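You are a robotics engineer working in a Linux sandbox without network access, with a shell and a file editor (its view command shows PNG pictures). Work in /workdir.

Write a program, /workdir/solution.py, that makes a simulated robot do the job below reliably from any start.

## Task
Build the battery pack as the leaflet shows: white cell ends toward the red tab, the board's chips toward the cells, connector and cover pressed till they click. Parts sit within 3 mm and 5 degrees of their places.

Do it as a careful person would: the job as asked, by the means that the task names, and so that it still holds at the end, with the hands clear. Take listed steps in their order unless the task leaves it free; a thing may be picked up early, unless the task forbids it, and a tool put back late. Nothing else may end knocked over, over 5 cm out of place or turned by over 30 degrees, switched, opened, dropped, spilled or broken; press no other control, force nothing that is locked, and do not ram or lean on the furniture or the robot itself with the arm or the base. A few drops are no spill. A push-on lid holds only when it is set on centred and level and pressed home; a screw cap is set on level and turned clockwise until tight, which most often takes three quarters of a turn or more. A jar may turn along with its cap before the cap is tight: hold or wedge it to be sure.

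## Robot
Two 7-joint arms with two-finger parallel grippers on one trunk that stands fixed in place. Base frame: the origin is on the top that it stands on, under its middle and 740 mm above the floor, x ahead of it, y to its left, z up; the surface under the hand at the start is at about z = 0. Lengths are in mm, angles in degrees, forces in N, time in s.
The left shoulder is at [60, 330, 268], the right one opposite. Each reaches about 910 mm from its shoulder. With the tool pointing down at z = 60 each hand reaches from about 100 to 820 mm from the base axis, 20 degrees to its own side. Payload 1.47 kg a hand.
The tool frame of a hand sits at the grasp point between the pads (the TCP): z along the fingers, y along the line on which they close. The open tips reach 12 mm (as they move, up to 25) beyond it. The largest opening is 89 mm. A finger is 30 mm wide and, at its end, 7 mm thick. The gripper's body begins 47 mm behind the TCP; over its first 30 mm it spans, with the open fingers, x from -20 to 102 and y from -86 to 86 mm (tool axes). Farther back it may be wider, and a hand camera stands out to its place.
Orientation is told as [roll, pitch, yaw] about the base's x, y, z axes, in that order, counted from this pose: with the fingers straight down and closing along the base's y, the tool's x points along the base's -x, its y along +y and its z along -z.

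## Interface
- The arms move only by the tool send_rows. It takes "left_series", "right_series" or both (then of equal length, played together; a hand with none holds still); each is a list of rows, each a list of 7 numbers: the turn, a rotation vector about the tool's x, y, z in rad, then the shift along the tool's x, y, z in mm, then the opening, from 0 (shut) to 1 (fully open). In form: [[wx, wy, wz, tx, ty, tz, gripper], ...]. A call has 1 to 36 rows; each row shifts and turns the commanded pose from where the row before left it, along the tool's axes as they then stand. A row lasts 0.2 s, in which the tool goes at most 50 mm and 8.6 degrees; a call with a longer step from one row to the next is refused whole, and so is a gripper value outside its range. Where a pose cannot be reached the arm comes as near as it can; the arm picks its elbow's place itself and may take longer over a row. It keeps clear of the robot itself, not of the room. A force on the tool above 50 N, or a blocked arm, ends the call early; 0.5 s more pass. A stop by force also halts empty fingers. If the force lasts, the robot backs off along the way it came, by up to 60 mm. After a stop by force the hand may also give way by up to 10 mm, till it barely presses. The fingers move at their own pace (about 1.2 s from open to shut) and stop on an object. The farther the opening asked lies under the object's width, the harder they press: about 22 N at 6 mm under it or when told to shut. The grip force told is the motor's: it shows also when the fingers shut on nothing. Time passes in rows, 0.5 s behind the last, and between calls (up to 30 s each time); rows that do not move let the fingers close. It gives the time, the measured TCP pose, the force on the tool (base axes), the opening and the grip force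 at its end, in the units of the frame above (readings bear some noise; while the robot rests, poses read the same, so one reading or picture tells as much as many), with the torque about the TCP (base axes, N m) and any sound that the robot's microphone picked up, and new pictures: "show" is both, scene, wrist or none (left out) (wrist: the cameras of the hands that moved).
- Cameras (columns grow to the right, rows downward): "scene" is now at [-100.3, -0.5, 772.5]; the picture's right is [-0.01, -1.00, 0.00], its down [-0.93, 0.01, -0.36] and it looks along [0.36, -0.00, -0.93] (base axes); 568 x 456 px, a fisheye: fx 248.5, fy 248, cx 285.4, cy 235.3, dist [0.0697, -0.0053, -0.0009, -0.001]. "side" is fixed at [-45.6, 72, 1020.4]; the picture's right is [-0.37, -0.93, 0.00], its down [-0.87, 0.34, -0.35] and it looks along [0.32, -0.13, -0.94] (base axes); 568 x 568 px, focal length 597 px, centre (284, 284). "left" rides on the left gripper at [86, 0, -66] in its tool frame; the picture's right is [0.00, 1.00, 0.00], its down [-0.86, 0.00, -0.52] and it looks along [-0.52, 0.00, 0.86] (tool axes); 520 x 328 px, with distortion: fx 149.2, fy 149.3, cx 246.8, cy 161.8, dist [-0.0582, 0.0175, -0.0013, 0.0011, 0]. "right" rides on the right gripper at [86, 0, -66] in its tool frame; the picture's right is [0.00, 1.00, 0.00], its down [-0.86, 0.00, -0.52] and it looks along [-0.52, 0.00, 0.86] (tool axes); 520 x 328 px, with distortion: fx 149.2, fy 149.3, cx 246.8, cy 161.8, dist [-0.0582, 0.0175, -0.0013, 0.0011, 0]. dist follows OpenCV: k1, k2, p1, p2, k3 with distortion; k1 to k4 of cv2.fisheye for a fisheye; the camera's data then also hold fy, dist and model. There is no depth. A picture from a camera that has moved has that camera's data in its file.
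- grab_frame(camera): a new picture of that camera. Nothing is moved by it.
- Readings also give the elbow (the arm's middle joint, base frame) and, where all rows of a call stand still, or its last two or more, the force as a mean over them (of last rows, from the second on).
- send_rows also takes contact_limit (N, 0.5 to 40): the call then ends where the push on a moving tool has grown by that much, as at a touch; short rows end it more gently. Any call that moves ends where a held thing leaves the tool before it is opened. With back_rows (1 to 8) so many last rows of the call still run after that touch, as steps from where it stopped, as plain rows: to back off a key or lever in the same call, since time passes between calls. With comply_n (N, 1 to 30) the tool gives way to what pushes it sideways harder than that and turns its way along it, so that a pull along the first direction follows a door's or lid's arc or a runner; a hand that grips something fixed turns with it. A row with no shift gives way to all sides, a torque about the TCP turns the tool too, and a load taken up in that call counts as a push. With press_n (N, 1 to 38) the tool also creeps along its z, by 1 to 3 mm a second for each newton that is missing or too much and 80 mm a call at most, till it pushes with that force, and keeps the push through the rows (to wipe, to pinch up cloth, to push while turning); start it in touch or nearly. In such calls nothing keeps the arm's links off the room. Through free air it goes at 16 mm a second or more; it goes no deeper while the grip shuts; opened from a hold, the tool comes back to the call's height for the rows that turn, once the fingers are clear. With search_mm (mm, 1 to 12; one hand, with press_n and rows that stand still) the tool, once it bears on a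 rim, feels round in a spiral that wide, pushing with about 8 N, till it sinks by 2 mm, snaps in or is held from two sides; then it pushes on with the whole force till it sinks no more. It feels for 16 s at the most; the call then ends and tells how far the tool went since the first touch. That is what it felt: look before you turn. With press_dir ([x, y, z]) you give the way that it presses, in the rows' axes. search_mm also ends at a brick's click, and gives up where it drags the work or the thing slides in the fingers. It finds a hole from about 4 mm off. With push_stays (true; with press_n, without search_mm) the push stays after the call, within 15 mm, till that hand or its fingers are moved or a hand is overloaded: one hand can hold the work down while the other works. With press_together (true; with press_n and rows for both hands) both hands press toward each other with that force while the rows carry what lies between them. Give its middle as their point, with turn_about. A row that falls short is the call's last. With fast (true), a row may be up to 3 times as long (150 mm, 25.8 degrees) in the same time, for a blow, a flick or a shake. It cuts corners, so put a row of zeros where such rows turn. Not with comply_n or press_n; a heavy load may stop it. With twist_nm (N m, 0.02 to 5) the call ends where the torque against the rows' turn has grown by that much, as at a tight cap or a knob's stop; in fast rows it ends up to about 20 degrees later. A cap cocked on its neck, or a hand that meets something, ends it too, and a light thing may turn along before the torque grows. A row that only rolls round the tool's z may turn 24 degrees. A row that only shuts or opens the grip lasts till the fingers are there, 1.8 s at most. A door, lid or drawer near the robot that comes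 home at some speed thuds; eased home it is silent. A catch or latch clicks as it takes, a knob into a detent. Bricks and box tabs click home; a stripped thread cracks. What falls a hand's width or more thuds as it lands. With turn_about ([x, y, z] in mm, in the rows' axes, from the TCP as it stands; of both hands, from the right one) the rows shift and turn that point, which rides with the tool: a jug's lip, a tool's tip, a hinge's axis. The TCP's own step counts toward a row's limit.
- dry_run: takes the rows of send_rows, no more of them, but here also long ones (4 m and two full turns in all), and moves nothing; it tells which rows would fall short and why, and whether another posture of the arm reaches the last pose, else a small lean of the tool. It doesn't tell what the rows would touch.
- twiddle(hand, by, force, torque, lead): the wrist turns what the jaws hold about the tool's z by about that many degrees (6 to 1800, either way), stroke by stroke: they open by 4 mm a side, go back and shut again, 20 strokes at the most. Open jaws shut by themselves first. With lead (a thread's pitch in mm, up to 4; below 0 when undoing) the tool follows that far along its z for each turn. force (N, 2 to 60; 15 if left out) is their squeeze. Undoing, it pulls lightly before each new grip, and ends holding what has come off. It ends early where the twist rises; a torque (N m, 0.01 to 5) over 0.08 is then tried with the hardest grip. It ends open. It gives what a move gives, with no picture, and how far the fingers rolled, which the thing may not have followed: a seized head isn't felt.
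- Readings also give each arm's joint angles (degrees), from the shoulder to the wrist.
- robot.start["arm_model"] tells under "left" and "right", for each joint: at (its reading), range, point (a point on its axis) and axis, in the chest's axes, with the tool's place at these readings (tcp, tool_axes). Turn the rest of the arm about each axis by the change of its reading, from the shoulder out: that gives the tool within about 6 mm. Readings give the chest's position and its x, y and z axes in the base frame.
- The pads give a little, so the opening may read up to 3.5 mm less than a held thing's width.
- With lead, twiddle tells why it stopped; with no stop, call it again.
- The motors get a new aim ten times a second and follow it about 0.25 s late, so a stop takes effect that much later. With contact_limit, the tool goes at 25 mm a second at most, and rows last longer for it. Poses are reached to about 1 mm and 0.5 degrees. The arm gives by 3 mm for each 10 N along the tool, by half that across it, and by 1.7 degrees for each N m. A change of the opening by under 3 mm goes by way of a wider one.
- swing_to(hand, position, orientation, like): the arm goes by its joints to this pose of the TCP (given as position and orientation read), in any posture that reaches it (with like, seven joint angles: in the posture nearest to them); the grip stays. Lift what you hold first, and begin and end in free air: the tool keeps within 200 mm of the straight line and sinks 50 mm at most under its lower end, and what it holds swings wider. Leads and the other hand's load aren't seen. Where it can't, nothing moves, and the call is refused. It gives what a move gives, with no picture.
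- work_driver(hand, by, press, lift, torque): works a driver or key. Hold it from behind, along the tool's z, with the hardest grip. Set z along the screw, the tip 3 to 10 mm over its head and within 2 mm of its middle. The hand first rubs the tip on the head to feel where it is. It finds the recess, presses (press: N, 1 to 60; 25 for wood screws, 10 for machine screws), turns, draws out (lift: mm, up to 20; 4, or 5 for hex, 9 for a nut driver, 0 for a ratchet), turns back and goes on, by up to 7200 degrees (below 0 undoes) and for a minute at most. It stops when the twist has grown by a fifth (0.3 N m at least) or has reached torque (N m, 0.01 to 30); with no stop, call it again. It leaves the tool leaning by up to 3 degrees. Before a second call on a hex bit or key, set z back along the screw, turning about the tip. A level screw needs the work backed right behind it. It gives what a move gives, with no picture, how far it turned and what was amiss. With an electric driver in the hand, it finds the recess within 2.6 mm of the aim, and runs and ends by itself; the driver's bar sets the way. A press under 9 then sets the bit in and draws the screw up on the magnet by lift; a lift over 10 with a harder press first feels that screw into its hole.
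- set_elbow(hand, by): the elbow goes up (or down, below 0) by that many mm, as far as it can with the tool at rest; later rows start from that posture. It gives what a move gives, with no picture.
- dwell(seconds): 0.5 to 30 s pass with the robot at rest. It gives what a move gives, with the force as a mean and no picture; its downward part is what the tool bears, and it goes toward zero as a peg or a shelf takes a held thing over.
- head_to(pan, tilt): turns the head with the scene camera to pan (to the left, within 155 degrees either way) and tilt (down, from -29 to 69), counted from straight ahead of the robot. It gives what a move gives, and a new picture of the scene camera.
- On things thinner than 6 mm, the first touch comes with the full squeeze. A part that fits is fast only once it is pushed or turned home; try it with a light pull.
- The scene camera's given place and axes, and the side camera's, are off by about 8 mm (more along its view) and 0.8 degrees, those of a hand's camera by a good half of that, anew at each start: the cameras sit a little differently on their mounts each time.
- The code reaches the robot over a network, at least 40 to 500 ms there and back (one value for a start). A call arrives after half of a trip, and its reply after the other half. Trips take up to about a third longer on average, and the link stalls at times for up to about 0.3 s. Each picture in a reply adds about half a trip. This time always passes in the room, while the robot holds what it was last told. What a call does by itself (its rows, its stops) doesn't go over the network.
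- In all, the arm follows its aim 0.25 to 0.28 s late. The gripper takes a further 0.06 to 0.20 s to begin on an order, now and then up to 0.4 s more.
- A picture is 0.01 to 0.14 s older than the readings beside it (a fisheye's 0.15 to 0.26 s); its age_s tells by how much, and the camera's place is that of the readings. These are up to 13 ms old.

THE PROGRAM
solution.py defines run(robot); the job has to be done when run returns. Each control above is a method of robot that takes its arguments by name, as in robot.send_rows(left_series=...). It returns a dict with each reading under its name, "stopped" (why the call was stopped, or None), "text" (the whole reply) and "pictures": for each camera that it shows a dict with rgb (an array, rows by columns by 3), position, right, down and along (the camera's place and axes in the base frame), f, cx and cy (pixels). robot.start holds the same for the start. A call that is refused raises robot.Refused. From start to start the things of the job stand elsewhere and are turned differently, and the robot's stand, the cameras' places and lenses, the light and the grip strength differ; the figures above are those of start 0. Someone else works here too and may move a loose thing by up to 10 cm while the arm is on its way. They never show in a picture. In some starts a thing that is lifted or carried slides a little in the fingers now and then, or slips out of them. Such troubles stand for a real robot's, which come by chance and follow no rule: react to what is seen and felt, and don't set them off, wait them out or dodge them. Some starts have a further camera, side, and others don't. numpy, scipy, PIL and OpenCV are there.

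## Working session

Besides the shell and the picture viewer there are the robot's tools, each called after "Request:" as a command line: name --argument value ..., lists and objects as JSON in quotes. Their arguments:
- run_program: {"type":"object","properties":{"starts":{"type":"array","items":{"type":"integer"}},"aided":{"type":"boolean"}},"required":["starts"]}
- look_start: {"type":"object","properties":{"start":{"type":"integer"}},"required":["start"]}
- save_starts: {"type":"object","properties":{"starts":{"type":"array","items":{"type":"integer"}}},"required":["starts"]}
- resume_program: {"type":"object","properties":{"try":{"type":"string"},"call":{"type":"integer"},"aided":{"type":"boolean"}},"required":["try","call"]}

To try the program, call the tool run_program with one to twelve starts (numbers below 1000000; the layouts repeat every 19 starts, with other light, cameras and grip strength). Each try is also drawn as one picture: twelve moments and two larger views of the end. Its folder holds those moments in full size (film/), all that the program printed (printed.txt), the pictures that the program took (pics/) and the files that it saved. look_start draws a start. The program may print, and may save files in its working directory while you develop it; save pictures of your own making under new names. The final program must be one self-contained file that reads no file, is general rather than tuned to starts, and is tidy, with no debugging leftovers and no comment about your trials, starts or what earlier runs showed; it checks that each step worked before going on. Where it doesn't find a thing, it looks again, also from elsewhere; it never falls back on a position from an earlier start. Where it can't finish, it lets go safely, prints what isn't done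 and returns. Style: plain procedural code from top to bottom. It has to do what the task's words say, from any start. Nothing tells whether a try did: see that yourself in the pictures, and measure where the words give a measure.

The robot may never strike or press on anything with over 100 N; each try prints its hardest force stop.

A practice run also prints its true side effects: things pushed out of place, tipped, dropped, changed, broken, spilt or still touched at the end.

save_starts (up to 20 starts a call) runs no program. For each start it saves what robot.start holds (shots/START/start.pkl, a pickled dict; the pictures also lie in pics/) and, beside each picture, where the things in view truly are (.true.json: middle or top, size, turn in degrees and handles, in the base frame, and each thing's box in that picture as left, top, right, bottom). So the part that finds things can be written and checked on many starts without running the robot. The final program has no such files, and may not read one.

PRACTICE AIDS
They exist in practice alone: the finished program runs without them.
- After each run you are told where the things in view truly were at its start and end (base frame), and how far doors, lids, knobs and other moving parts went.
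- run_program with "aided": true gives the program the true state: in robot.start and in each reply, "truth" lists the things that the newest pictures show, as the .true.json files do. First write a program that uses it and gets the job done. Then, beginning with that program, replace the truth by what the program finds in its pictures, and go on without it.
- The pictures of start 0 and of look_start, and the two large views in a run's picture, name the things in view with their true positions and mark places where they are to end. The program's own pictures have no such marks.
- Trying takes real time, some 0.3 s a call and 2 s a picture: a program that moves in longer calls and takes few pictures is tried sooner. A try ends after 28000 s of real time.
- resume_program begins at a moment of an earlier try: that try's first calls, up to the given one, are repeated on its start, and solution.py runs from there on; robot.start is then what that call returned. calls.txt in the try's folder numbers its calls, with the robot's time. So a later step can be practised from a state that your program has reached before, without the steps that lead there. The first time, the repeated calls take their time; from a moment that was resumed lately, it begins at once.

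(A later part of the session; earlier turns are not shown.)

View /workdir/tmp/a.png

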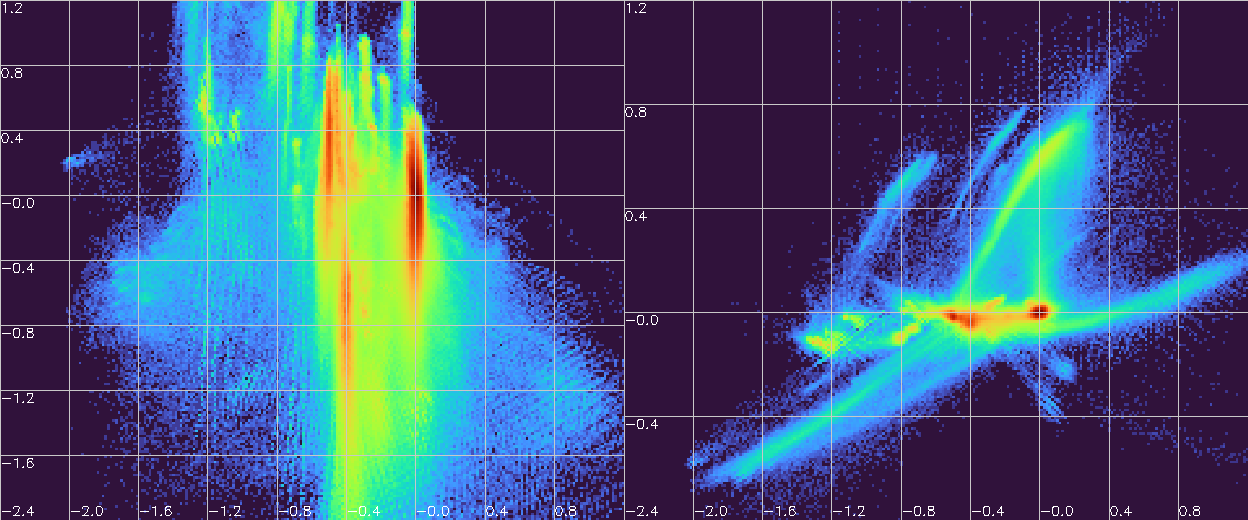

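```bash
cd /workdir/dev; ls; wc -l src/*.py z_aided.py; cat src/a_core.py
```

```text
ba0.py
cam.py
ex1.py
ex2.py
ex3.py
ex4.py
ex5.py
ex6.py
ex7.py
ex8.py
ex9.py
fe.py
fe2.py
layouts.py
lg.py
lib0.py
lib1.py
mk.sh
mock.py
mont.py
pa.py
pb.py
pc.py
src
t1.py
t2.py
t3.py
t4.py
tk.py
tr.py
v1.py
v2.py
v3.py
v4.py
v5.py
z_aided.py
  276 src/a_core.py
  139 src/b_move.py
  130 src/d_plan.py
  171 src/e_job.py
   89 z_aided.py
  805 total
"""Build the battery pack: four contact plates, the board, six cells, the connector, the cover.

Lengths are in mm and angles in degrees. A pose is a 4 x 4 matrix in the base frame.
"""
import contextlib
import itertools
import math

import cv2
import numpy as np
from scipy.ndimage import map_coordinates
from scipy.optimize import least_squares
from scipy.sparse.csgraph import dijkstra
from scipy.spatial.transform import Rotation

# ---------------------------------------------------------------- what is known beforehand

HANDS = ('right', 'left')
OTHER = {'left': 'right', 'right': 'left'}
SIDE = {'left': 1, 'right': -1}

# A thing's frame lies in its middle, with x along its length and z up as it is built in.
SIZE = {'shell': (234.4, 51.4, 12), 'cover': (240, 56, 19), 'holder': (170, 115, 4), 'rack': (180, 140, 8),
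        'plate': (40, 3, 18), 'board': (110, 2, 18), 'cell': (65, 18, 18), 'connector': (36, 10, 16)}

# How a part is held: the jaws' angle to its y axis, the TCP's height over its middle, the opening before and after.
GRIP = {'plate': (0, 23, 16, 8), 'board': (0, 23, 16, 8), 'cell': (90, 18, 80, 72), 'connector': (0, 25, 26, 14),
        'cover': (0, 18.5, 72, 70), 'shell': (0, 18.5, 76, 64)}

# The leaflet's steps: the part, its middle in the shell's frame (x toward the red tab) and the ways it may point.
SEATS = ([('plate', (x, -2, 6), (90, -90)) for x in (-111, -37, 37, 111)] + [('board', (0, 21.8, 6), (0,))]
         + [('cell', (x, y, 6), (0,)) for x in (-74, 0, 74) for y in (8.5, -12.5)]
         + [('connector', (60, 39.3, 5), (0, 180)), ('cover', (0, 0, 9.5), (0, 180))])

# The right arm; the left one is its mirror image. Spheres are (link, x, y, z, radius).
SHOULDER = np.array([60., -330., 268.])
UPPER_ARM, FOREARM, WRIST_OFFSET, TOOL_LENGTH = (52.5, 0, 293), (-77.5, 0, 342.5), 76, 247
JOINT_RANGE = np.array([[-165, -105, -165, 30, -165, -85, -162], [165, 108, 165, 175, 165, 168, 162]])
ARM_SPHERES = np.array(
    [(0, 0, y, 0, 55) for y in (-40, 40)] + [(0, 0, 0, z, 62) for z in (90, 180, 260)]
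    + [(1, 0, y, 0, 58) for y in (-65, 0, 65)] + [(1, -70, y, 50, 52) for y in (-65, 0, 65)]
    + [(1, -77, 0, z, 48) for z in (130, 200, 270)] + [(2, 0, y, 0, 48) for y in (-42, 0, 42)]
    + [(3, 0, 0, z, 45) for z in (-255, -200, -150)], float)
MIRROR = np.diag([1., -1., 1., 1.])
DOWN = np.diag([-1., 1., -1., 1.])
PARKED = np.array([0., -25, 0, 95, 0, 110, 0])
HOVER = 78
RANDOM = np.random.default_rng(1)

# ---------------------------------------------------------------- what is found out on the way

NOW = {}      # the robot and its last reply
AIM = {}      # for each hand, the pose last asked for
OPENING = {}  # for each hand, the opening last asked for
HELD = {}     # for each hand that holds something, the thing and its pose in the tool frame
BARRED = []   # hands with postures that did not work
THINGS = []   # each with its kind and pose
ROOM = {}     # the walls and the leaflet


# ---------------------------------------------------------------- poses

def shift(x=0., y=0., z=0.):
    pose = np.eye(4)
    pose[:3, 3] = x, y, z
    return pose


def turn(axis, degrees):
    """The turn about the x, y or z axis; an array of angles gives an array of poses."""
    angle = np.radians(degrees)
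    i, j = {'x': (1, 2), 'y': (2, 0), 'z': (0, 1)}[axis]
    pose = np.zeros(np.shape(angle) + (4, 4)) + np.eye(4)
    pose[..., i, i] = pose[..., j, j] = np.cos(angle)
    pose[..., j, i] = np.sin(angle)
    pose[..., i, j] = -np.sin(angle)
    return pose


def twist(vector, offset=(0, 0, 0)):
    """The pose made of a rotation vector in degrees and an offset."""
    pose = shift(*offset)
    pose[:3, :3] = Rotation.from_rotvec(vector, degrees=True).as_matrix()
    return pose


def level(x, y, z, yaw):
    return shift(x, y, z) @ turn('z', yaw)


def inverse(pose):
    return np.linalg.inv(pose)


def apply(pose, points):
    return np.asarray(points, float) @ pose[:3, :3].T + pose[:3, 3]


def heading(vector):
    return math.degrees(math.atan2(vector[1], vector[0]))


def wrap(degrees):
    return (degrees + 180) % 360 - 180


def turn_between(first, second):
    """The rotation vector in degrees, about the first pose's axes, that leads to the second."""
    return Rotation.from_matrix(first[:3, :3].T @ second[:3, :3]).as_rotvec(degrees=True)


def apart(first, second):
    return float(np.linalg.norm(first[:3, 3] - second[:3, 3]))


def at_height(pose, z):
    return shift(z=z - pose[2, 3]) @ pose


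# ---------------------------------------------------------------- the arms' geometry

def links(hand, postures):
    """The poses of upper arm, forearm, wrist and tool for an array of postures."""
    q = np.atleast_2d(postures).T
    upper = shift(*SHOULDER) @ turn('z', q[0]) @ turn('y', q[1]) @ turn('z', q[2])
    fore = upper @ shift(*UPPER_ARM) @ turn('y', q[3])
    wrist = fore @ shift(*FOREARM) @ turn('z', q[4]) @ turn('y', q[5])
    tool = wrist @ shift(-WRIST_OFFSET, 0, TOOL_LENGTH) @ turn('z', q[6] + 180)
    frames = np.stack([upper, fore, wrist, tool], 1)
    return MIRROR @ frames @ MIRROR if hand == 'left' else frames


def postures_for(hand, pose, rolls=None):
    """The postures that reach a pose: four for each angle of the last joint, NaN where there is none."""
    pose = shift(*-SHOULDER) @ (MIRROR @ pose @ MIRROR if hand == 'left' else pose)
    flange = pose[:3, 3] - TOOL_LENGTH * pose[:3, 2]
    if rolls is None:
        rolls = wrap(np.arange(0, 360, 6) - heading(pose[:3, :3].T @ (flange * [1, 1, 0])))
    wrist = (pose @ turn('z', -rolls - 180))[:, :3, :3]
    centre = flange + WRIST_OFFSET * wrist[:, :, 0]
    upper, fore = np.linalg.norm(UPPER_ARM), np.linalg.norm(FOREARM)
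    bent = math.atan2(UPPER_ARM[0], UPPER_ARM[2]) - math.atan2(FOREARM[0], FOREARM[2])
    found = []
    with np.errstate(invalid='ignore', divide='ignore'):
        elbow = np.degrees(np.arccos((np.sum(centre ** 2, 1) - upper ** 2 - fore ** 2) / (2 * upper * fore)) + bent)
        unbend = turn('y', -elbow)[:, :3, :3]
        local = unbend @ UPPER_ARM + FOREARM
        hinge = wrist[:, :, 1]
        radial = centre - hinge * np.sum(centre * hinge, 1)[:, None]
        length = np.linalg.norm(radial, axis=1)[:, None]
        cosine = local[:, 2:] / length
        for bend, lean in itertools.product((1, -1), (1, -1)):
            along = (cosine * radial + bend * np.sqrt(1 - cosine ** 2) * np.cross(hinge, radial)) / length
            across = (centre - local[:, 2:] * along) / local[:, :1]
            forearm = np.stack([across, np.cross(along, across), along], 2)
            a, b = forearm @ unbend, forearm.transpose(0, 2, 1) @ wrist
            q = np.degrees([np.arctan2(lean * a[:, 1, 2], lean * a[:, 0, 2]), lean * np.arccos(a[:, 2, 2]),
                            np.arctan2(lean * a[:, 2, 1], -lean * a[:, 2, 0]), np.radians(elbow),
                            np.arctan2(-b[:, 0, 1], b[:, 1, 1]), np.arctan2(-b[:, 2, 0], b[:, 2, 2]),
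                            np.radians(rolls)])
            found.append(q.T)
    return np.vstack(found)


def in_range(postures):
    return np.all((postures >= JOINT_RANGE[0]) & (postures <= JOINT_RANGE[1]), -1)


def tip_reach(opening):
    """How far the fingertips lie beyond the TCP."""
    return float(np.interp(opening, (0, 13, 27, 44, 67, 89), (24.4, 25.1, 25.2, 23.6, 19.7, 12.3)))


def hand_spheres(opening):
    """The fingers, the gripper's body and the camera as spheres (x, y, z, radius) in the tool frame."""
    tip, half = tip_reach(opening), opening / 2
    spheres = [(x, side * (half + y), tip - z, 1.5) for side in (1, -1) for x in (-13.5, -7, 0, 7, 13.5)
               for y, z in ((1.5, 1.5), (5.5, 1.5), (6, 10), (11, 22))]
    spheres += [(x, side * (half + 12), tip - 42, 10) for side in (1, -1) for x in (-7, 7)]
    spheres += [(0, side * (half / 1.5 + 36), -62, 20) for side in (1, -1)]
    spheres += [(0, y, -105, 38) for y in (-22, 22)] + [(80, y, -72, 25) for y in (-20, 20)] + [(50, 0, -100, 28)]
    return np.array(spheres, float)


def box_spheres(size):
    """Small spheres along the edges of a box."""
    x, y, z = np.array(size) / 2
    return np.array([(a, b, c, 0.5) for a in np.linspace(-x, x, int(x / 10) + 2) for b in (-y, y) for c in (-z, z)])


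def box_gap(points, pose, size):
    beyond = np.abs((points - pose[:3, 3]) @ pose[:3, :3]) - np.array(size) / 2
    return np.linalg.norm(np.maximum(beyond, 0), axis=-1) + np.minimum(beyond.max(-1), 0)


def boxes_of(thing):
    """The boxes (pose, size) that a thing fills."""
    pose = thing['pose']
    boxes = [(pose, SIZE[thing['kind']])]
    if thing['kind'] == 'shell':
        boxes += [(pose @ shift(60, 36.2, -2.2), (41.4, 21, 7.6)), (pose @ shift(125.5, 0, -5), (17, 30, 2))]
    if thing['kind'] == 'holder':
        boxes += [(pose @ shift(x, -22, 5), (9, 46, 6)) for x in (-60, -20, 20, 60)]
        boxes += [(pose @ shift(0, 40, 5), (116, 8, 6))]
    return boxes


def table_gap(points, radii, skip=()):
    """The gap between spheres and the table with all that lies on it."""
    gap = points[..., 2].copy()
    low = points[..., 2] - radii < 70
    near, least = points[low], gap[low]
    for thing in THINGS:
        if not any(thing is other for other in skip):
            for pose, size in boxes_of(thing):
                least = np.minimum(least, box_gap(near, pose, size))
    gap[low] = least
    return gap - radii


def room_gap(points, radii):
    """The gap between spheres and the walls and the leaflet."""
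    depth, across, z = np.moveaxis(apply(inverse(ROOM['leaflet']), points), -1, 0)
    beyond = np.stack([0.454 * z - 0.891 * depth, np.abs(across) - ROOM['leaflet width'] / 2, z - 270], -1)
    leaflet = np.linalg.norm(np.maximum(beyond, 0), axis=-1) + np.minimum(beyond.max(-1), 0)
    return np.minimum(leaflet, np.minimum(points[..., 1] - ROOM['right'], ROOM['front'] - points[..., 0])) - radii


def body_gap(points, radii):
    """The gap between spheres and the trunk and the arms' columns."""
    x, y, z = np.moveaxis(points, -1, 0)
    gaps = [np.hypot(np.hypot(x - SHOULDER[0], np.abs(y) + SHOULDER[1]), np.maximum(z - SHOULDER[2], 0)) - 72,
            np.hypot(x, y) - 32, np.hypot(np.maximum(np.hypot(x, y) - 50, 0), np.maximum(z - 15, 0))]
    return np.min(gaps, 0) - radii


def arm_spheres(hand, postures, opening, load=None):
    """The centres and radii of the spheres that stand for an arm, its hand and what it holds."""
    tool = hand_spheres(opening)
    if load is not None:
        edges = box_spheres(SIZE[load[0]['kind']])
        tool = np.vstack([tool, np.c_[apply(load[1], edges[:, :3]), edges[:, 3]]])
    spheres = np.vstack([ARM_SPHERES, np.c_[np.full(len(tool), 3), tool]])
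    frames = links(hand, postures)[:, spheres[:, 0].astype(int)]
    return np.einsum('nkij,kj->nki', frames[..., :3, :3], spheres[:, 1:4]) + frames[..., :3, 3], spheres[:, 4]


def posture_of(hand):
    return np.array(NOW['reply'][hand + '_joint angles'], float)


def gaps_of(hand, postures, opening, load=None, other=None, skip=()):
    """For each posture, the least gaps to the room, to the robot itself and to the table's things."""
    points, radii = arm_spheres(hand, postures, opening, load)
    body = body_gap(points[:, 11:], radii[11:]).min(1)
    others, sizes = arm_spheres(OTHER[hand], PARKED if other is None else other, OPENING[OTHER[hand]])
    distance = np.linalg.norm(points[:, radii > 9, None] - others[0, sizes > 9], axis=-1)
    body = np.minimum(body, (distance - radii[radii > 9, None] - sizes[sizes > 9]).min((1, 2)))
    skip = [*skip, *(thing for thing, _ in HELD.values())]
    return np.stack([room_gap(points, radii).min(1), body, table_gap(points, radii, skip).min(1)], 1)


def strain(hand, postures):
    """How awkward postures are: 0 for a plain one; more when swivelled, stretched, near a limit or barred."""
    spare = np.minimum(postures - JOINT_RANGE[0], JOINT_RANGE[1] - postures)
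    tight = np.maximum((25, 25, 25, 15, 25, 25, 25) - spare, 0)
    swivel = np.abs(postures[:, 2]) + np.abs(postures[:, 4])
    straight = np.maximum(80 - postures[:, 3], 0) / 12 + np.maximum(25 - np.abs(postures[:, 5]), 0) / 8
    barred = sum(12 * (np.abs(postures - posture).max(1) < 15) for side, posture in BARRED if side == hand)
    return swivel / 25 + np.sum(tight ** 2, 1) / 120 + straight + barred


def nearest_posture(hand, pose, like):
    postures = postures_for(hand, pose, like[6] + np.arange(-24, 25, 2.))
    postures = postures[in_range(postures)]
    return postures[np.argmin(np.linalg.norm(postures - like, axis=1))] if len(postures) else None
```

```bash
cd /workdir/dev; cat src/b_move.py src/d_plan.py
```

```text
# ---------------------------------------------------------------- moving

class Setback(Exception):
    """A step did not work; it may be tried again."""


def call(control, **arguments):
    NOW['reply'] = getattr(NOW['robot'], control)(**arguments)
    return NOW['reply']


def tool(hand):
    pose = shift(*NOW['reply'][hand + '_position'])
    pose[:3, :3] = Rotation.from_euler('xyz', NOW['reply'][hand + '_orientation'], degrees=True).as_matrix()
    return pose @ DOWN


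def width(hand):
    return NOW['reply'][hand + '_width']


def move(hand, pose, step=20, rest=0, **options):
    """Go straight to a pose and then rest for some rows. Tells whether the move ran to its end."""
    start, vector = AIM[hand], turn_between(AIM[hand], pose)
    count = min(max(1, math.ceil(apart(start, pose) / step), math.ceil(np.linalg.norm(vector) / 6)), 36 - rest)
    gripper = min(1., (OPENING[hand] + 0.5) / 89) if OPENING[hand] else 0.
    rows = []
    for i in range(count):
        axes = (start @ twist(vector * i / count))[:3, :3]
        offset = axes.T @ (pose[:3, 3] - start[:3, 3]) / count
        rows.append([*np.radians(vector / count).tolist(), *offset.tolist(), gripper])
    reply = call('send_rows', **{hand + '_series': rows + [[0.] * 6 + [gripper]] * rest}, **options)
    whole = not reply['stopped'] and apart(tool(hand), pose) < 6
    AIM[hand] = pose if whole else tool(hand)
    return whole


def set_opening(hand, opening):
    if opening != OPENING[hand]:
        OPENING[hand] = opening
        move(hand, AIM[hand])


def rise(hand, height):
    """Go straight up, gently at first."""
    if AIM[hand][2, 3] < height - 25:
        move(hand, shift(z=12) @ AIM[hand], step=5)
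    if AIM[hand][2, 3] < height - 2:
        move(hand, at_height(AIM[hand], height))


def stops_between(hand, start, goal):
    """Postures that may serve on the way: raised ones, plain ones and a scatter of others."""
    stops = [start, goal]
    for posture, height in itertools.product((start, goal), (40, 130)):
        stops.append(nearest_posture(hand, shift(z=height) @ links(hand, posture)[0, 3], posture))
    for posture in np.linspace(start, goal, 3):
        place = links(hand, posture)[0, 3, :2, 3]
        bearing = heading((place[0] - SHOULDER[0], -SIDE[hand] * place[1] - SHOULDER[1]))
        stops += [np.array([bearing, lean, 0, 125, 0, 55 - lean, posture[6]]) for lean in (10, -15)]
    scatter = np.linspace(start, goal, 150) + RANDOM.normal((0, -10, 0, -15, 0, 0, 0), 22, (150, 7))
    return np.array([stop for stop in stops if stop is not None] + list(scatter[in_range(scatter)]))


def route(hand, goal, direct):
    """The shortest chain of postures that leads to the goal through free air."""
    def gaps(postures):
        return gaps_of(hand, postures, OPENING[hand], HELD.get(hand), posture_of(OTHER[hand]))

    def clear(postures):
        away = np.abs(postures[:, None] - ends).max(-1)[..., None]
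        return np.all(gaps(postures) >= np.minimum((25, 10, 14), (end_gaps - 3 + away / 4).min(1)), 1)

    ends = np.array([posture_of(hand), goal])
    end_gaps = gaps(ends)
    if end_gaps[1].min() < -3:
        return []
    stops = stops_between(hand, *ends)
    stops = stops[clear(stops)]
    poses = links(hand, stops)[:, 3]
    spans = np.abs(stops[:, None] - stops).max(-1) + 30 + 100 * (1 + poses[:, 2, 2])
    spans[0, 1] *= direct
    checked = set()
    for _ in range(500):
        before = dijkstra(spans, indices=0, return_predecessors=True)[1]
        if before[1] < 0:
            break
        chain = [1]
        while chain[0]:
            chain.insert(0, before[chain[0]])
        for a, b in zip(chain, chain[1:]):
            leg = np.linspace(stops[a], stops[b], int(np.abs(stops[a] - stops[b]).max() / 4) + 3)
            if (a, b) not in checked and not np.all(clear(leg)):
                spans[a, b] = spans[b, a] = 0
                break
            checked.add((a, b))
        else:
            return stops[chain[1:]]
    return []


def swing(hand, posture):
    """Turn the joints evenly to a posture, in parts where the tool would stray far from the straight line."""
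    postures = np.linspace(posture_of(hand), posture, 11)
    poses = links(hand, postures)[:, 3]
    path, pose = poses[:, :3, 3], poses[-1]
    stray = np.linalg.norm(path - np.linspace(path[0], path[-1], 11), axis=1).max()
    if stray > 150 or path[:, 2].min() < min(path[0, 2], path[-1, 2]) - 35:
        swing(hand, postures[5])
        return swing(hand, posture)
    angles = Rotation.from_matrix((pose @ DOWN)[:3, :3]).as_euler('xyz', degrees=True)
    reply = call('swing_to', hand=hand, position=pose[:3, 3].tolist(), orientation=angles.tolist(),
                 like=posture.tolist())
    AIM[hand] = tool(hand) if reply['stopped'] else pose
    if reply['stopped']:
        raise Setback(f'the {hand} arm was stopped on its way: {reply["stopped"]}')


def travel(hand, goal):
    """Swing the arm to a posture by a way that is clear."""
    for attempt in range(4):
        if np.abs(posture_of(hand) - goal).max() < 1:
            return
        with contextlib.suppress(NOW['robot'].Refused):
            chain = route(hand, goal, attempt == 0)
            for posture in chain:
                swing(hand, posture)
            if len(chain):
                return
    BARRED.append((hand, goal))
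    raise Setback(f'the {hand} arm finds no way')


def park(hand):
    if np.abs(posture_of(hand) - PARKED)[:6].max() > 5:
        rise(hand, HOVER)
        travel(hand, np.r_[PARKED[:6], np.clip(posture_of(hand)[6], -120, 120)])


# ---------------------------------------------------------------- planning

def approach(hand, pose, opening, skip=()):
    """The cost of coming down on a tool pose and the posture above it; None if it cannot be done."""
    spheres = hand_spheres(opening)
    points, radii = apply(pose, spheres[:, :3]), spheres[:, 3]
    if min(room_gap(points, radii).min(), body_gap(points, radii).min(), table_gap(points, radii, skip).min() + 1) < 0:
        return None
    postures = postures_for(hand, pose)
    postures = postures[in_range(postures)]
    postures = postures[np.argsort(strain(hand, postures))]
    for batch in (postures[:3], postures[3:40]):
        if not len(batch):
            break
        gaps = gaps_of(hand, batch, opening, skip=skip)
        costs = strain(hand, batch) + np.maximum((15, 20, 0.8) - gaps, 0) @ (0.4, 0.5, 5)
        costs[np.any(gaps < (0, 0, -1), 1)] = np.inf
        for i in np.argsort(costs)[:3]:
            if costs[i] == np.inf or (len(batch) == 3 and gaps[i, 1] < 10):
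                break
            above = nearest_posture(hand, at_height(pose, max(HOVER, pose[2, 3])), batch[i])
            if above is not None and np.abs(above - batch[i]).max() < 25:
                if np.all(gaps_of(hand, above, opening)[0, :2] > 0):
                    return costs[i], above
    return None


def grip_of(across, height, opening, lean=0, along=0, roll=0):
    """A grip from above, as the tool's pose in the thing's frame."""
    start, end = turn('z', across) @ shift(x=along), shift(z=height) @ DOWN
    return {'pose': start @ turn('x', roll) @ turn('y', lean) @ end, 'upright': start @ end, 'opening': opening,
            'cost': abs(lean) / 6 + abs(along) / 12 + abs(roll) / 5}


def fitting_grips(kind, leans=(0,)):
    """The grips with which a part can go to its seat."""
    across, height, opening = GRIP[kind][:3]
    return [grip_of(across + flip, height, opening, lean) for lean in leans for flip in (0, 180)]


def fetching_grips(kind):
    """The grips with which a part can be put elsewhere on the table."""
    if kind != 'cell':
        return fitting_grips(kind)
    return fitting_grips(kind, (0, 20, -20, 40, -40)) + [
        grip_of(flip, 21.5, 28, lean, along, roll) for flip in (0, 180) for along in (0, 27, -27)
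        for lean, roll in ((0, 0), (20, 0), (-20, 0), (40, 0), (-40, 0), (0, 12), (0, -12))]


def pick_ways(thing, grips):
    """The ways to pick a thing up, the best first."""
    ways = []
    for hand, grip in itertools.product(HANDS, grips):
        found = approach(hand, thing['pose'] @ grip['pose'], grip['opening'], [thing])
        if found:
            cost = found[0] + grip['cost'] + (hand != NOW['hand'])
            ways.append({'thing': thing, 'hand': hand, 'grip': grip, 'above': found[1], 'cost': cost})
    return sorted(ways, key=lambda way: way['cost'])


def seat_way(hand, grip, seat, shell):
    """The best way to bring a part to its seat: the cost, the posture above it, the tool in the shell's frame."""
    kind, middle, yaws = seat
    ways = []
    for yaw in yaws:
        local = level(*middle, yaw) @ grip
        found = approach(hand, shell @ local, GRIP[kind][3], THINGS)
        if found:
            ways.append((*found, local))
    return min(ways, key=lambda way: way[0], default=None)


def direct_way(things, seat, leans):
    """The best way for one hand to take one of these things straight to the seat."""
    ways = [way for thing in things for way in pick_ways(thing, fitting_grips(seat[0], leans))]
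    best = None
    for way in sorted(ways, key=lambda way: way['cost']):
        if best and way['cost'] >= best['cost']:
            break
        found = seat_way(way['hand'], way['grip']['upright'], seat, the('shell')['pose'])
        if found and (best is None or way['cost'] + found[0] < best['cost']):
            best = {**way, 'cost': way['cost'] + found[0]}
    return best


def shell_is_handy(pose):
    """Whether both hands reach the outermost seats of a shell at this pose with ease."""
    for seat, hand in itertools.product((SEATS[0], SEATS[3], SEATS[-2]), HANDS):
        found = seat_way(hand, fitting_grips(seat[0])[0]['pose'], seat, pose)
        if not found or found[0] > 9:
            return False
    return True


def free_spots(thing, margin):
    """Poses on the open table at which a thing has room, the nearest first."""
    size = np.array(SIZE[thing['kind']])
    pose = thing['pose']
    outline = np.array([(x, y, 0) for x in np.linspace(-0.5, 0.5, int(size[0] / 20) + 3) * size[0]
                        for y in np.linspace(-0.5, 0.5, 3) * size[1]])
    if thing['kind'] == 'shell':
        outline = np.vstack([outline, [(134, y, 0) for y in (-15, 15)], [(x, 47, 0) for x in (40, 60, 80)]])
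    places = np.array([(x, y, size[2] / 2) for x in range(180, 500, 20) for y in range(-400, 401, 20)])
    spots = []
    for yaw in range(-90, 91, 15 if thing['kind'] == 'shell' else 45):
        axes = turn('z', heading(pose[:3, 0]) + yaw)
        points = places[:, None] + apply(axes, outline)
        gaps = np.minimum(room_gap(points, 50), body_gap(points, 70))
        for other in THINGS:
            if other is not thing:
                for box in boxes_of(other):
                    gaps = np.minimum(gaps, box_gap(points, *box))
        spots += [(np.linalg.norm(place - pose[:3, 3]) + abs(yaw), shift(*place) @ axes)
                  for place in places[gaps.min(1) > margin]]
    return [spot for _, spot in sorted(spots, key=lambda pair: pair[0])]


def view_way(hand, point, distance):
    """A posture from which the hand's camera sees a point of the table from about this far."""
    ways = []
    for yaw, lean in itertools.product(range(0, 360, 45), (0, 20)):
        pose = level(*point, 0, yaw) @ turn('y', lean) @ DOWN
        pose = pose @ shift(*-(CAMERA[:3, 3] + distance * np.array([-0.34, 0, 0.94])))
        sight = np.linspace(apply(pose, CAMERA[:3, 3]), (*point, 10), 12)
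        found = pose[2, 3] > 60 and body_gap(sight, 15).min() > 0 and approach(hand, pose, OPENING[hand])
        if found:
            ways.append((found[0] + np.abs(found[1] - posture_of(hand)).max() / 60, found[1]))
    return min(ways, key=lambda way: way[0], default=None)
```

```bash
cd /workdir/dev; cat src/e_job.py z_aided.py; cat mk.sh
```

```text
# ---------------------------------------------------------------- handling

def use(hand):
    """Make this the working hand, with the other one out of its way."""
    park(OTHER[hand])
    NOW['hand'] = hand


def lower(hand, pose, limit):
    """Go down gently till the pose is reached or something pushes back. Tells how far above it the tool stopped."""
    move(hand, pose, step=3, contact_limit=limit)
    return tool(hand)[2, 3] - pose[2, 3]


def check_held(hand):
    thing, pose = HELD[hand]
    span = np.abs(pose[1, :3]) @ SIZE[thing['kind']]
    if width(hand) < max(span - 6, 0.5):
        del HELD[hand]
        THINGS[:] = [other for other in THINGS if other is not thing]
        raise Setback(f'a {thing["kind"]} slipped out of the hand')


def pick(way, spin=False):
    """Look at a thing from close by, grip it and lift it."""
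    hand, thing, grip = way['hand'], way['thing'], way['grip']
    use(hand)
    set_opening(hand, grip['opening'])
    travel(hand, way['above'])
    before = thing['pose']
    look_closely(hand, thing)
    if apart(before, thing['pose']) > 12 or np.linalg.norm(turn_between(before, thing['pose'])) > 15:
        raise Setback(f'the {thing["kind"]} is not where it was')
    pose = thing['pose'] @ grip['pose']
    move(hand, shift(z=22) @ pose)
    if lower(hand, pose, 6) > 2.5:
        BARRED.append((hand, way['above']))
        raise Setback(f'the fingers did not get down to the {thing["kind"]}')
    set_opening(hand, 0)
    HELD[hand] = thing, inverse(grip['upright' if spin else 'pose'])
    check_held(hand)
    rise(hand, HOVER)
    check_held(hand)


def carry(hand, posture):
    try:
        travel(hand, posture)
    finally:
        check_held(hand)


def let_go(hand, opening):
    thing, pose = HELD.pop(hand)
    thing['pose'] = tool(hand) @ pose
    set_opening(hand, opening)
    rise(hand, HOVER)


def put_aside(way, margin, suits):
    """Take a thing to a free spot of the table that suits."""
    hand, thing, grip = way['hand'], way['thing'], way['grip']
    for spot in free_spots(thing, margin)[:400]:
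        found = approach(hand, spot @ grip['pose'], grip['opening'], [thing])
        if found and found[0] < 9 and suits(spot):
            break
    else:
        return False
    pick(way)
    carry(hand, found[1])
    lower(hand, shift(z=-1) @ spot @ grip['pose'], 4)
    check_held(hand)
    let_go(hand, grip['opening'])
    look_closely(hand, thing)
    return True


def insert(hand, seat):
    """Bring the held part over its seat, look at the shell once more and put the part in."""
    kind, shell = seat[0], the('shell')
    thing, held = HELD[hand]
    way = seat_way(hand, inverse(held), seat, shell['pose'])
    carry(hand, way[1])
    move(hand, shift(z=24 if kind == 'cell' else 18) @ shell['pose'] @ way[2])
    look_closely(hand, shell)
    check_held(hand)
    pose = shell['pose'] @ way[2]
    move(hand, shift(z=18 if kind == 'cell' else 14) @ pose, rest=1)
    if kind == 'cell':
        short = lower(hand, shift(z=12.3) @ pose, 6)
    else:
        move(hand, shift(z=-2) @ pose, step=1.5, contact_limit=10)
        short = tool(hand)[2, 3] - pose[2, 3]
    log('insert', kind, 'short %.1f' % short, NOW['reply'].get('heard'), NOW['reply'][hand + '_wrist_force'])
    if kind in ('connector', 'cover') and not NOW['reply'].get('heard'):
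        for depth in (3, 4.5, 6):
            move(hand, shift(z=-depth) @ pose, step=0.5, rest=1)
            log('   more', depth, tool(hand)[2, 3] - pose[2, 3], NOW['reply'].get('heard'), NOW['reply'][hand + '_wrist_force'])
            if NOW['reply'].get('heard'):
                break
    let_go(hand, GRIP[kind][3])
    thing['seat'] = seat
    look_closely(hand, thing)


def fill(seat):
    kind = seat[0]
    things = [thing for thing in THINGS if thing['kind'] == kind and 'seat' not in thing]
    if not things:
        raise Failure('no ' + kind)
    way = direct_way(things, seat, (0,))
    if kind == 'cell' and (way is None or way['cost'] > 6):
        way = direct_way(things, seat, (0, 15, -15, 30, -30, 45, -45))
    if way is None or way['cost'] > 14:
        ways = sorted((way for thing in things for way in pick_ways(thing, fetching_grips(kind))), key=lambda way: way['cost'])
        log('fetch', kind, way and way['cost'], ways[0]['cost'] if ways else None)
        if ways and (way is None or ways[0]['cost'] < way['cost'] - 5):
            log('  way', ways[0]['hand'], ways[0]['above'], ways[0]['grip']['cost'], ways[0]['thing']['pose'][:3, 3])
            if put_aside(ways[0], 40, lambda spot: (direct_way([{'kind': kind, 'pose': spot}], seat, (0,)) or {'cost': 99})['cost'] < 10):
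                return False
    if way is None:
        raise Failure('no way for ' + kind)
    log('way', kind, way['hand'], '%.1f' % way['cost'], way['above'], way['grip']['cost'], way['thing']['pose'][:3, 3])
    pick(way, spin=True)
    insert(way['hand'], seat)
    return True


class Failure(Exception):
    """The job cannot be finished."""


def run(robot):
    NOW.update(robot=robot, reply=robot.start, hand='right')
    for hand in HANDS:
        AIM[hand], OPENING[hand] = tool(hand), 88.5
    first_look()
    for hand in HANDS:
        park(hand)
    survey()
    shell = the('shell')
    if not shell_is_handy(shell['pose']):
        log('move shell', shell['pose'][:3, 3])
        for way in pick_ways(shell, fitting_grips('shell'))[:2]:
            if put_aside(way, 12, shell_is_handy):
                break
        log('  now', shell['pose'][:3, 3], heading(shell['pose'][:3, 0]))
    for hand in HANDS:
        calibrate(hand)
    for seat in SEATS:
        for attempt in range(5):
            try:
                if fill(seat):
                    break
            except Failure as failure:
                log('FAIL', failure)
                break
            except Setback as setback:
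                log('SETBACK', setback)
                for hand in HANDS:
                    if hand in HELD:
                        let_go(hand, OPENING[hand] + width(hand) + 8)
                    rise(hand, HOVER)
                if 'slipped' in str(setback):
                    after_slip()
                    break
    for hand in HANDS:
        park(hand)
    survey()


# ---------------------------------------------------------------- development only
import pickle, time
np.set_printoptions(linewidth=200, precision=1, suppress=True)
CAMERA = np.array([[0, -0.8556, -0.5177, 86.5], [1, 0, 0, 0], [0, -0.5177, 0.8556, -66.6], [0, 0, 0, 1]])
LOG = open('log.txt', 'w')
def log(*a):
    print('%6.1f' % NOW['reply']['t'], *a, file=LOG, flush=True)
KIND={'battery shell':'shell','battery cell':'cell','battery cover':'cover','connector block':'connector','contact plate':'plate','protection board':'board','slotted plate holder':'holder','ribbed cell holder':'rack'}
def thing_of(o):
    k=KIND.get(o['name'])
    if not k: return None
    P=level(*o['centre'],o['yaw'])
    if k=='shell': P=P@shift(-8.5,-11.2,0)
    if k=='plate' and o['size'][0]<o['size'][1]: P=P@turn('z',90)
    if k=='holder': P=at_height(P,2)
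    return {'kind':k,'pose':P}
def the(kind):
    return next(t for t in THINGS if t['kind']==kind)
def absorb(reply):
    seen=[]
    for o in reply['truth']:
        if o['name']=='leaflet': ROOM['leaflet']=level(*o['centre'][:2],0,o['yaw']+90)@shift(-96,0,0)
        t=thing_of(o)
        if not t: continue
        same=[u for u in THINGS if u['kind']==t['kind'] and not any(u is v for v in seen) and (t['kind'] not in('cell','plate') or apart(u['pose'],t['pose'])<16 or any(u is h[0] for h in HELD.values()) and t['pose'][2,3]>24)]
        if same:
            u=min(same,key=lambda u:apart(u['pose'],t['pose']))
            if t['kind'] in('plate','connector','cover') and u['pose'][:3,0]@t['pose'][:3,0]<0: t['pose']=t['pose']@turn('z',180)
            u['pose']=t['pose']; seen.append(u)
        elif o['foot_top_z'][1]<26 and not(t['kind']=='plate' and o['foot_top_z'][1]<19): THINGS.append(t); seen.append(t)
    return seen
COUNT=[0]
def keep(reply,cam,tag):
    COUNT[0]+=1
    pickle.dump({'pic':reply['pictures'][cam],'truth':reply.get('truth'),'read':{k:v for k,v in NOW['reply'].items() if k not in('pictures','text','truth')},'cam':cam,'held':{h:(v[0]['kind'],v[1]) for h,v in HELD.items()}},open('%03d_%s.pkl'%(COUNT[0],tag),'wb'))
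def picture(hand,tag):
    move(hand,AIM[hand],show='wrist'); keep(NOW['reply'],hand,tag); return absorb(NOW['reply'])
def first_look():
    ROOM.update({'leaflet':level(480,-60,0,0),'leaflet width':420,'right':-545,'front':660}); absorb(NOW['reply'])
    ROOM['front']=ROOM['leaflet'][0,3]+200
def survey():
    r=NOW['robot'].grab_frame(camera='scene'); keep(r,'scene','scene'); absorb(r)
    if len(NOW['reply'].get('pictures',{}))>5: pass
def look_closely(hand,thing):
    seen=picture(hand,thing['kind']+('S' if 'seat' in thing else ''))
    if not any(t is thing for t in seen):
        log('NOT SEEN',thing['kind'])
        if 'seat' not in thing and thing['kind']!='shell':
            THINGS[:]=[t for t in THINGS if t is not thing]; raise Setback('gone')
    if 'seat' in thing: log('   seated',thing['kind'],(inverse(the('shell')['pose'])@thing['pose'])[:3,3]-thing['seat'][1])
def after_slip():
    hand=NOW['hand']; set_opening(hand,88.5); picture(hand,'lost'); park(hand); survey()
VIEWS=((90,55,-40,0,0),(45,130,0,20,0),(0,75,-30,0,0),(315,90,0,0,20),(270,55,40,0,0),(225,130,0,20,0),(180,75,30,0,0),(135,90,0,0,-20))
def calibrate(hand):
    use(hand); S=the('shell')['pose']; ways=[]
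    for point in ((380,SIDE[hand]*350),(150,SIDE[hand]*440),(120,SIDE[hand]*130),(400,SIDE[hand]*50)):
        w=view_way(hand,point,300)
        log('view',point,w)
        if w: travel(hand,w[1]); picture(hand,'view')
    for yaw,z,x,lean,roll in VIEWS:
        f=approach(hand,S@level(x,0,z-6,yaw)@turn('y',lean)@turn('x',roll)@DOWN,OPENING[hand])
        if f and f[0]<7: ways.append((f[1],z))
    log('calib',hand,len(ways))
    for q,z in sorted(ways,key=lambda w:w[0][6]*(1 if posture_of(hand)[6]<0 else -1)):
        travel(hand,q)
        if z<HOVER-5: move(hand,at_height(AIM[hand],z))
        picture(hand,'cal'); rise(hand,HOVER)
_call=call
def call(control,**a):
    try: r=_call(control,**a)
    except NOW['robot'].Refused as e:
        log('REFUSED',control,str(e)[:150],np.array(a.get('like',0)),posture_of(a.get('hand','left'))); raise
    if control=='swing_to':
        d=np.abs(posture_of(a['hand'])-a['like']).max()
        if d>3 or r['stopped']: log('  swing off',d,np.array(a['like']),posture_of(a['hand']),r['stopped'])
    elif r['stopped'] and 'contact_limit' not in a: log('  STOP',r['stopped'])
    return r
_move=move
def move(hand,pose,**k):
    q=posture_of(hand); d=apart(AIM[hand],pose); ok=_move(hand,pose,**k); e=apart(tool(hand),pose)
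    if (e>2 and not NOW['reply']['stopped']) or np.abs(posture_of(hand)-q).max()>8+d/3: log('  move err %.1f d %.0f'%(e,d),q,posture_of(hand))
    return ok
_travel=travel
def travel(hand,goal):
    try: _travel(hand,goal)
    except Setback:
        log('  no travel',hand,posture_of(hand),goal,gaps_of(hand,[posture_of(hand),goal],OPENING[hand],HELD.get(hand),posture_of(OTHER[hand])).ravel()); raise
#!/bin/bash
cd /workdir/dev; cat "$@" > ../solution.py; python3 -m pyflakes ../solution.py 2>/dev/null | grep -v redefinition | head
```

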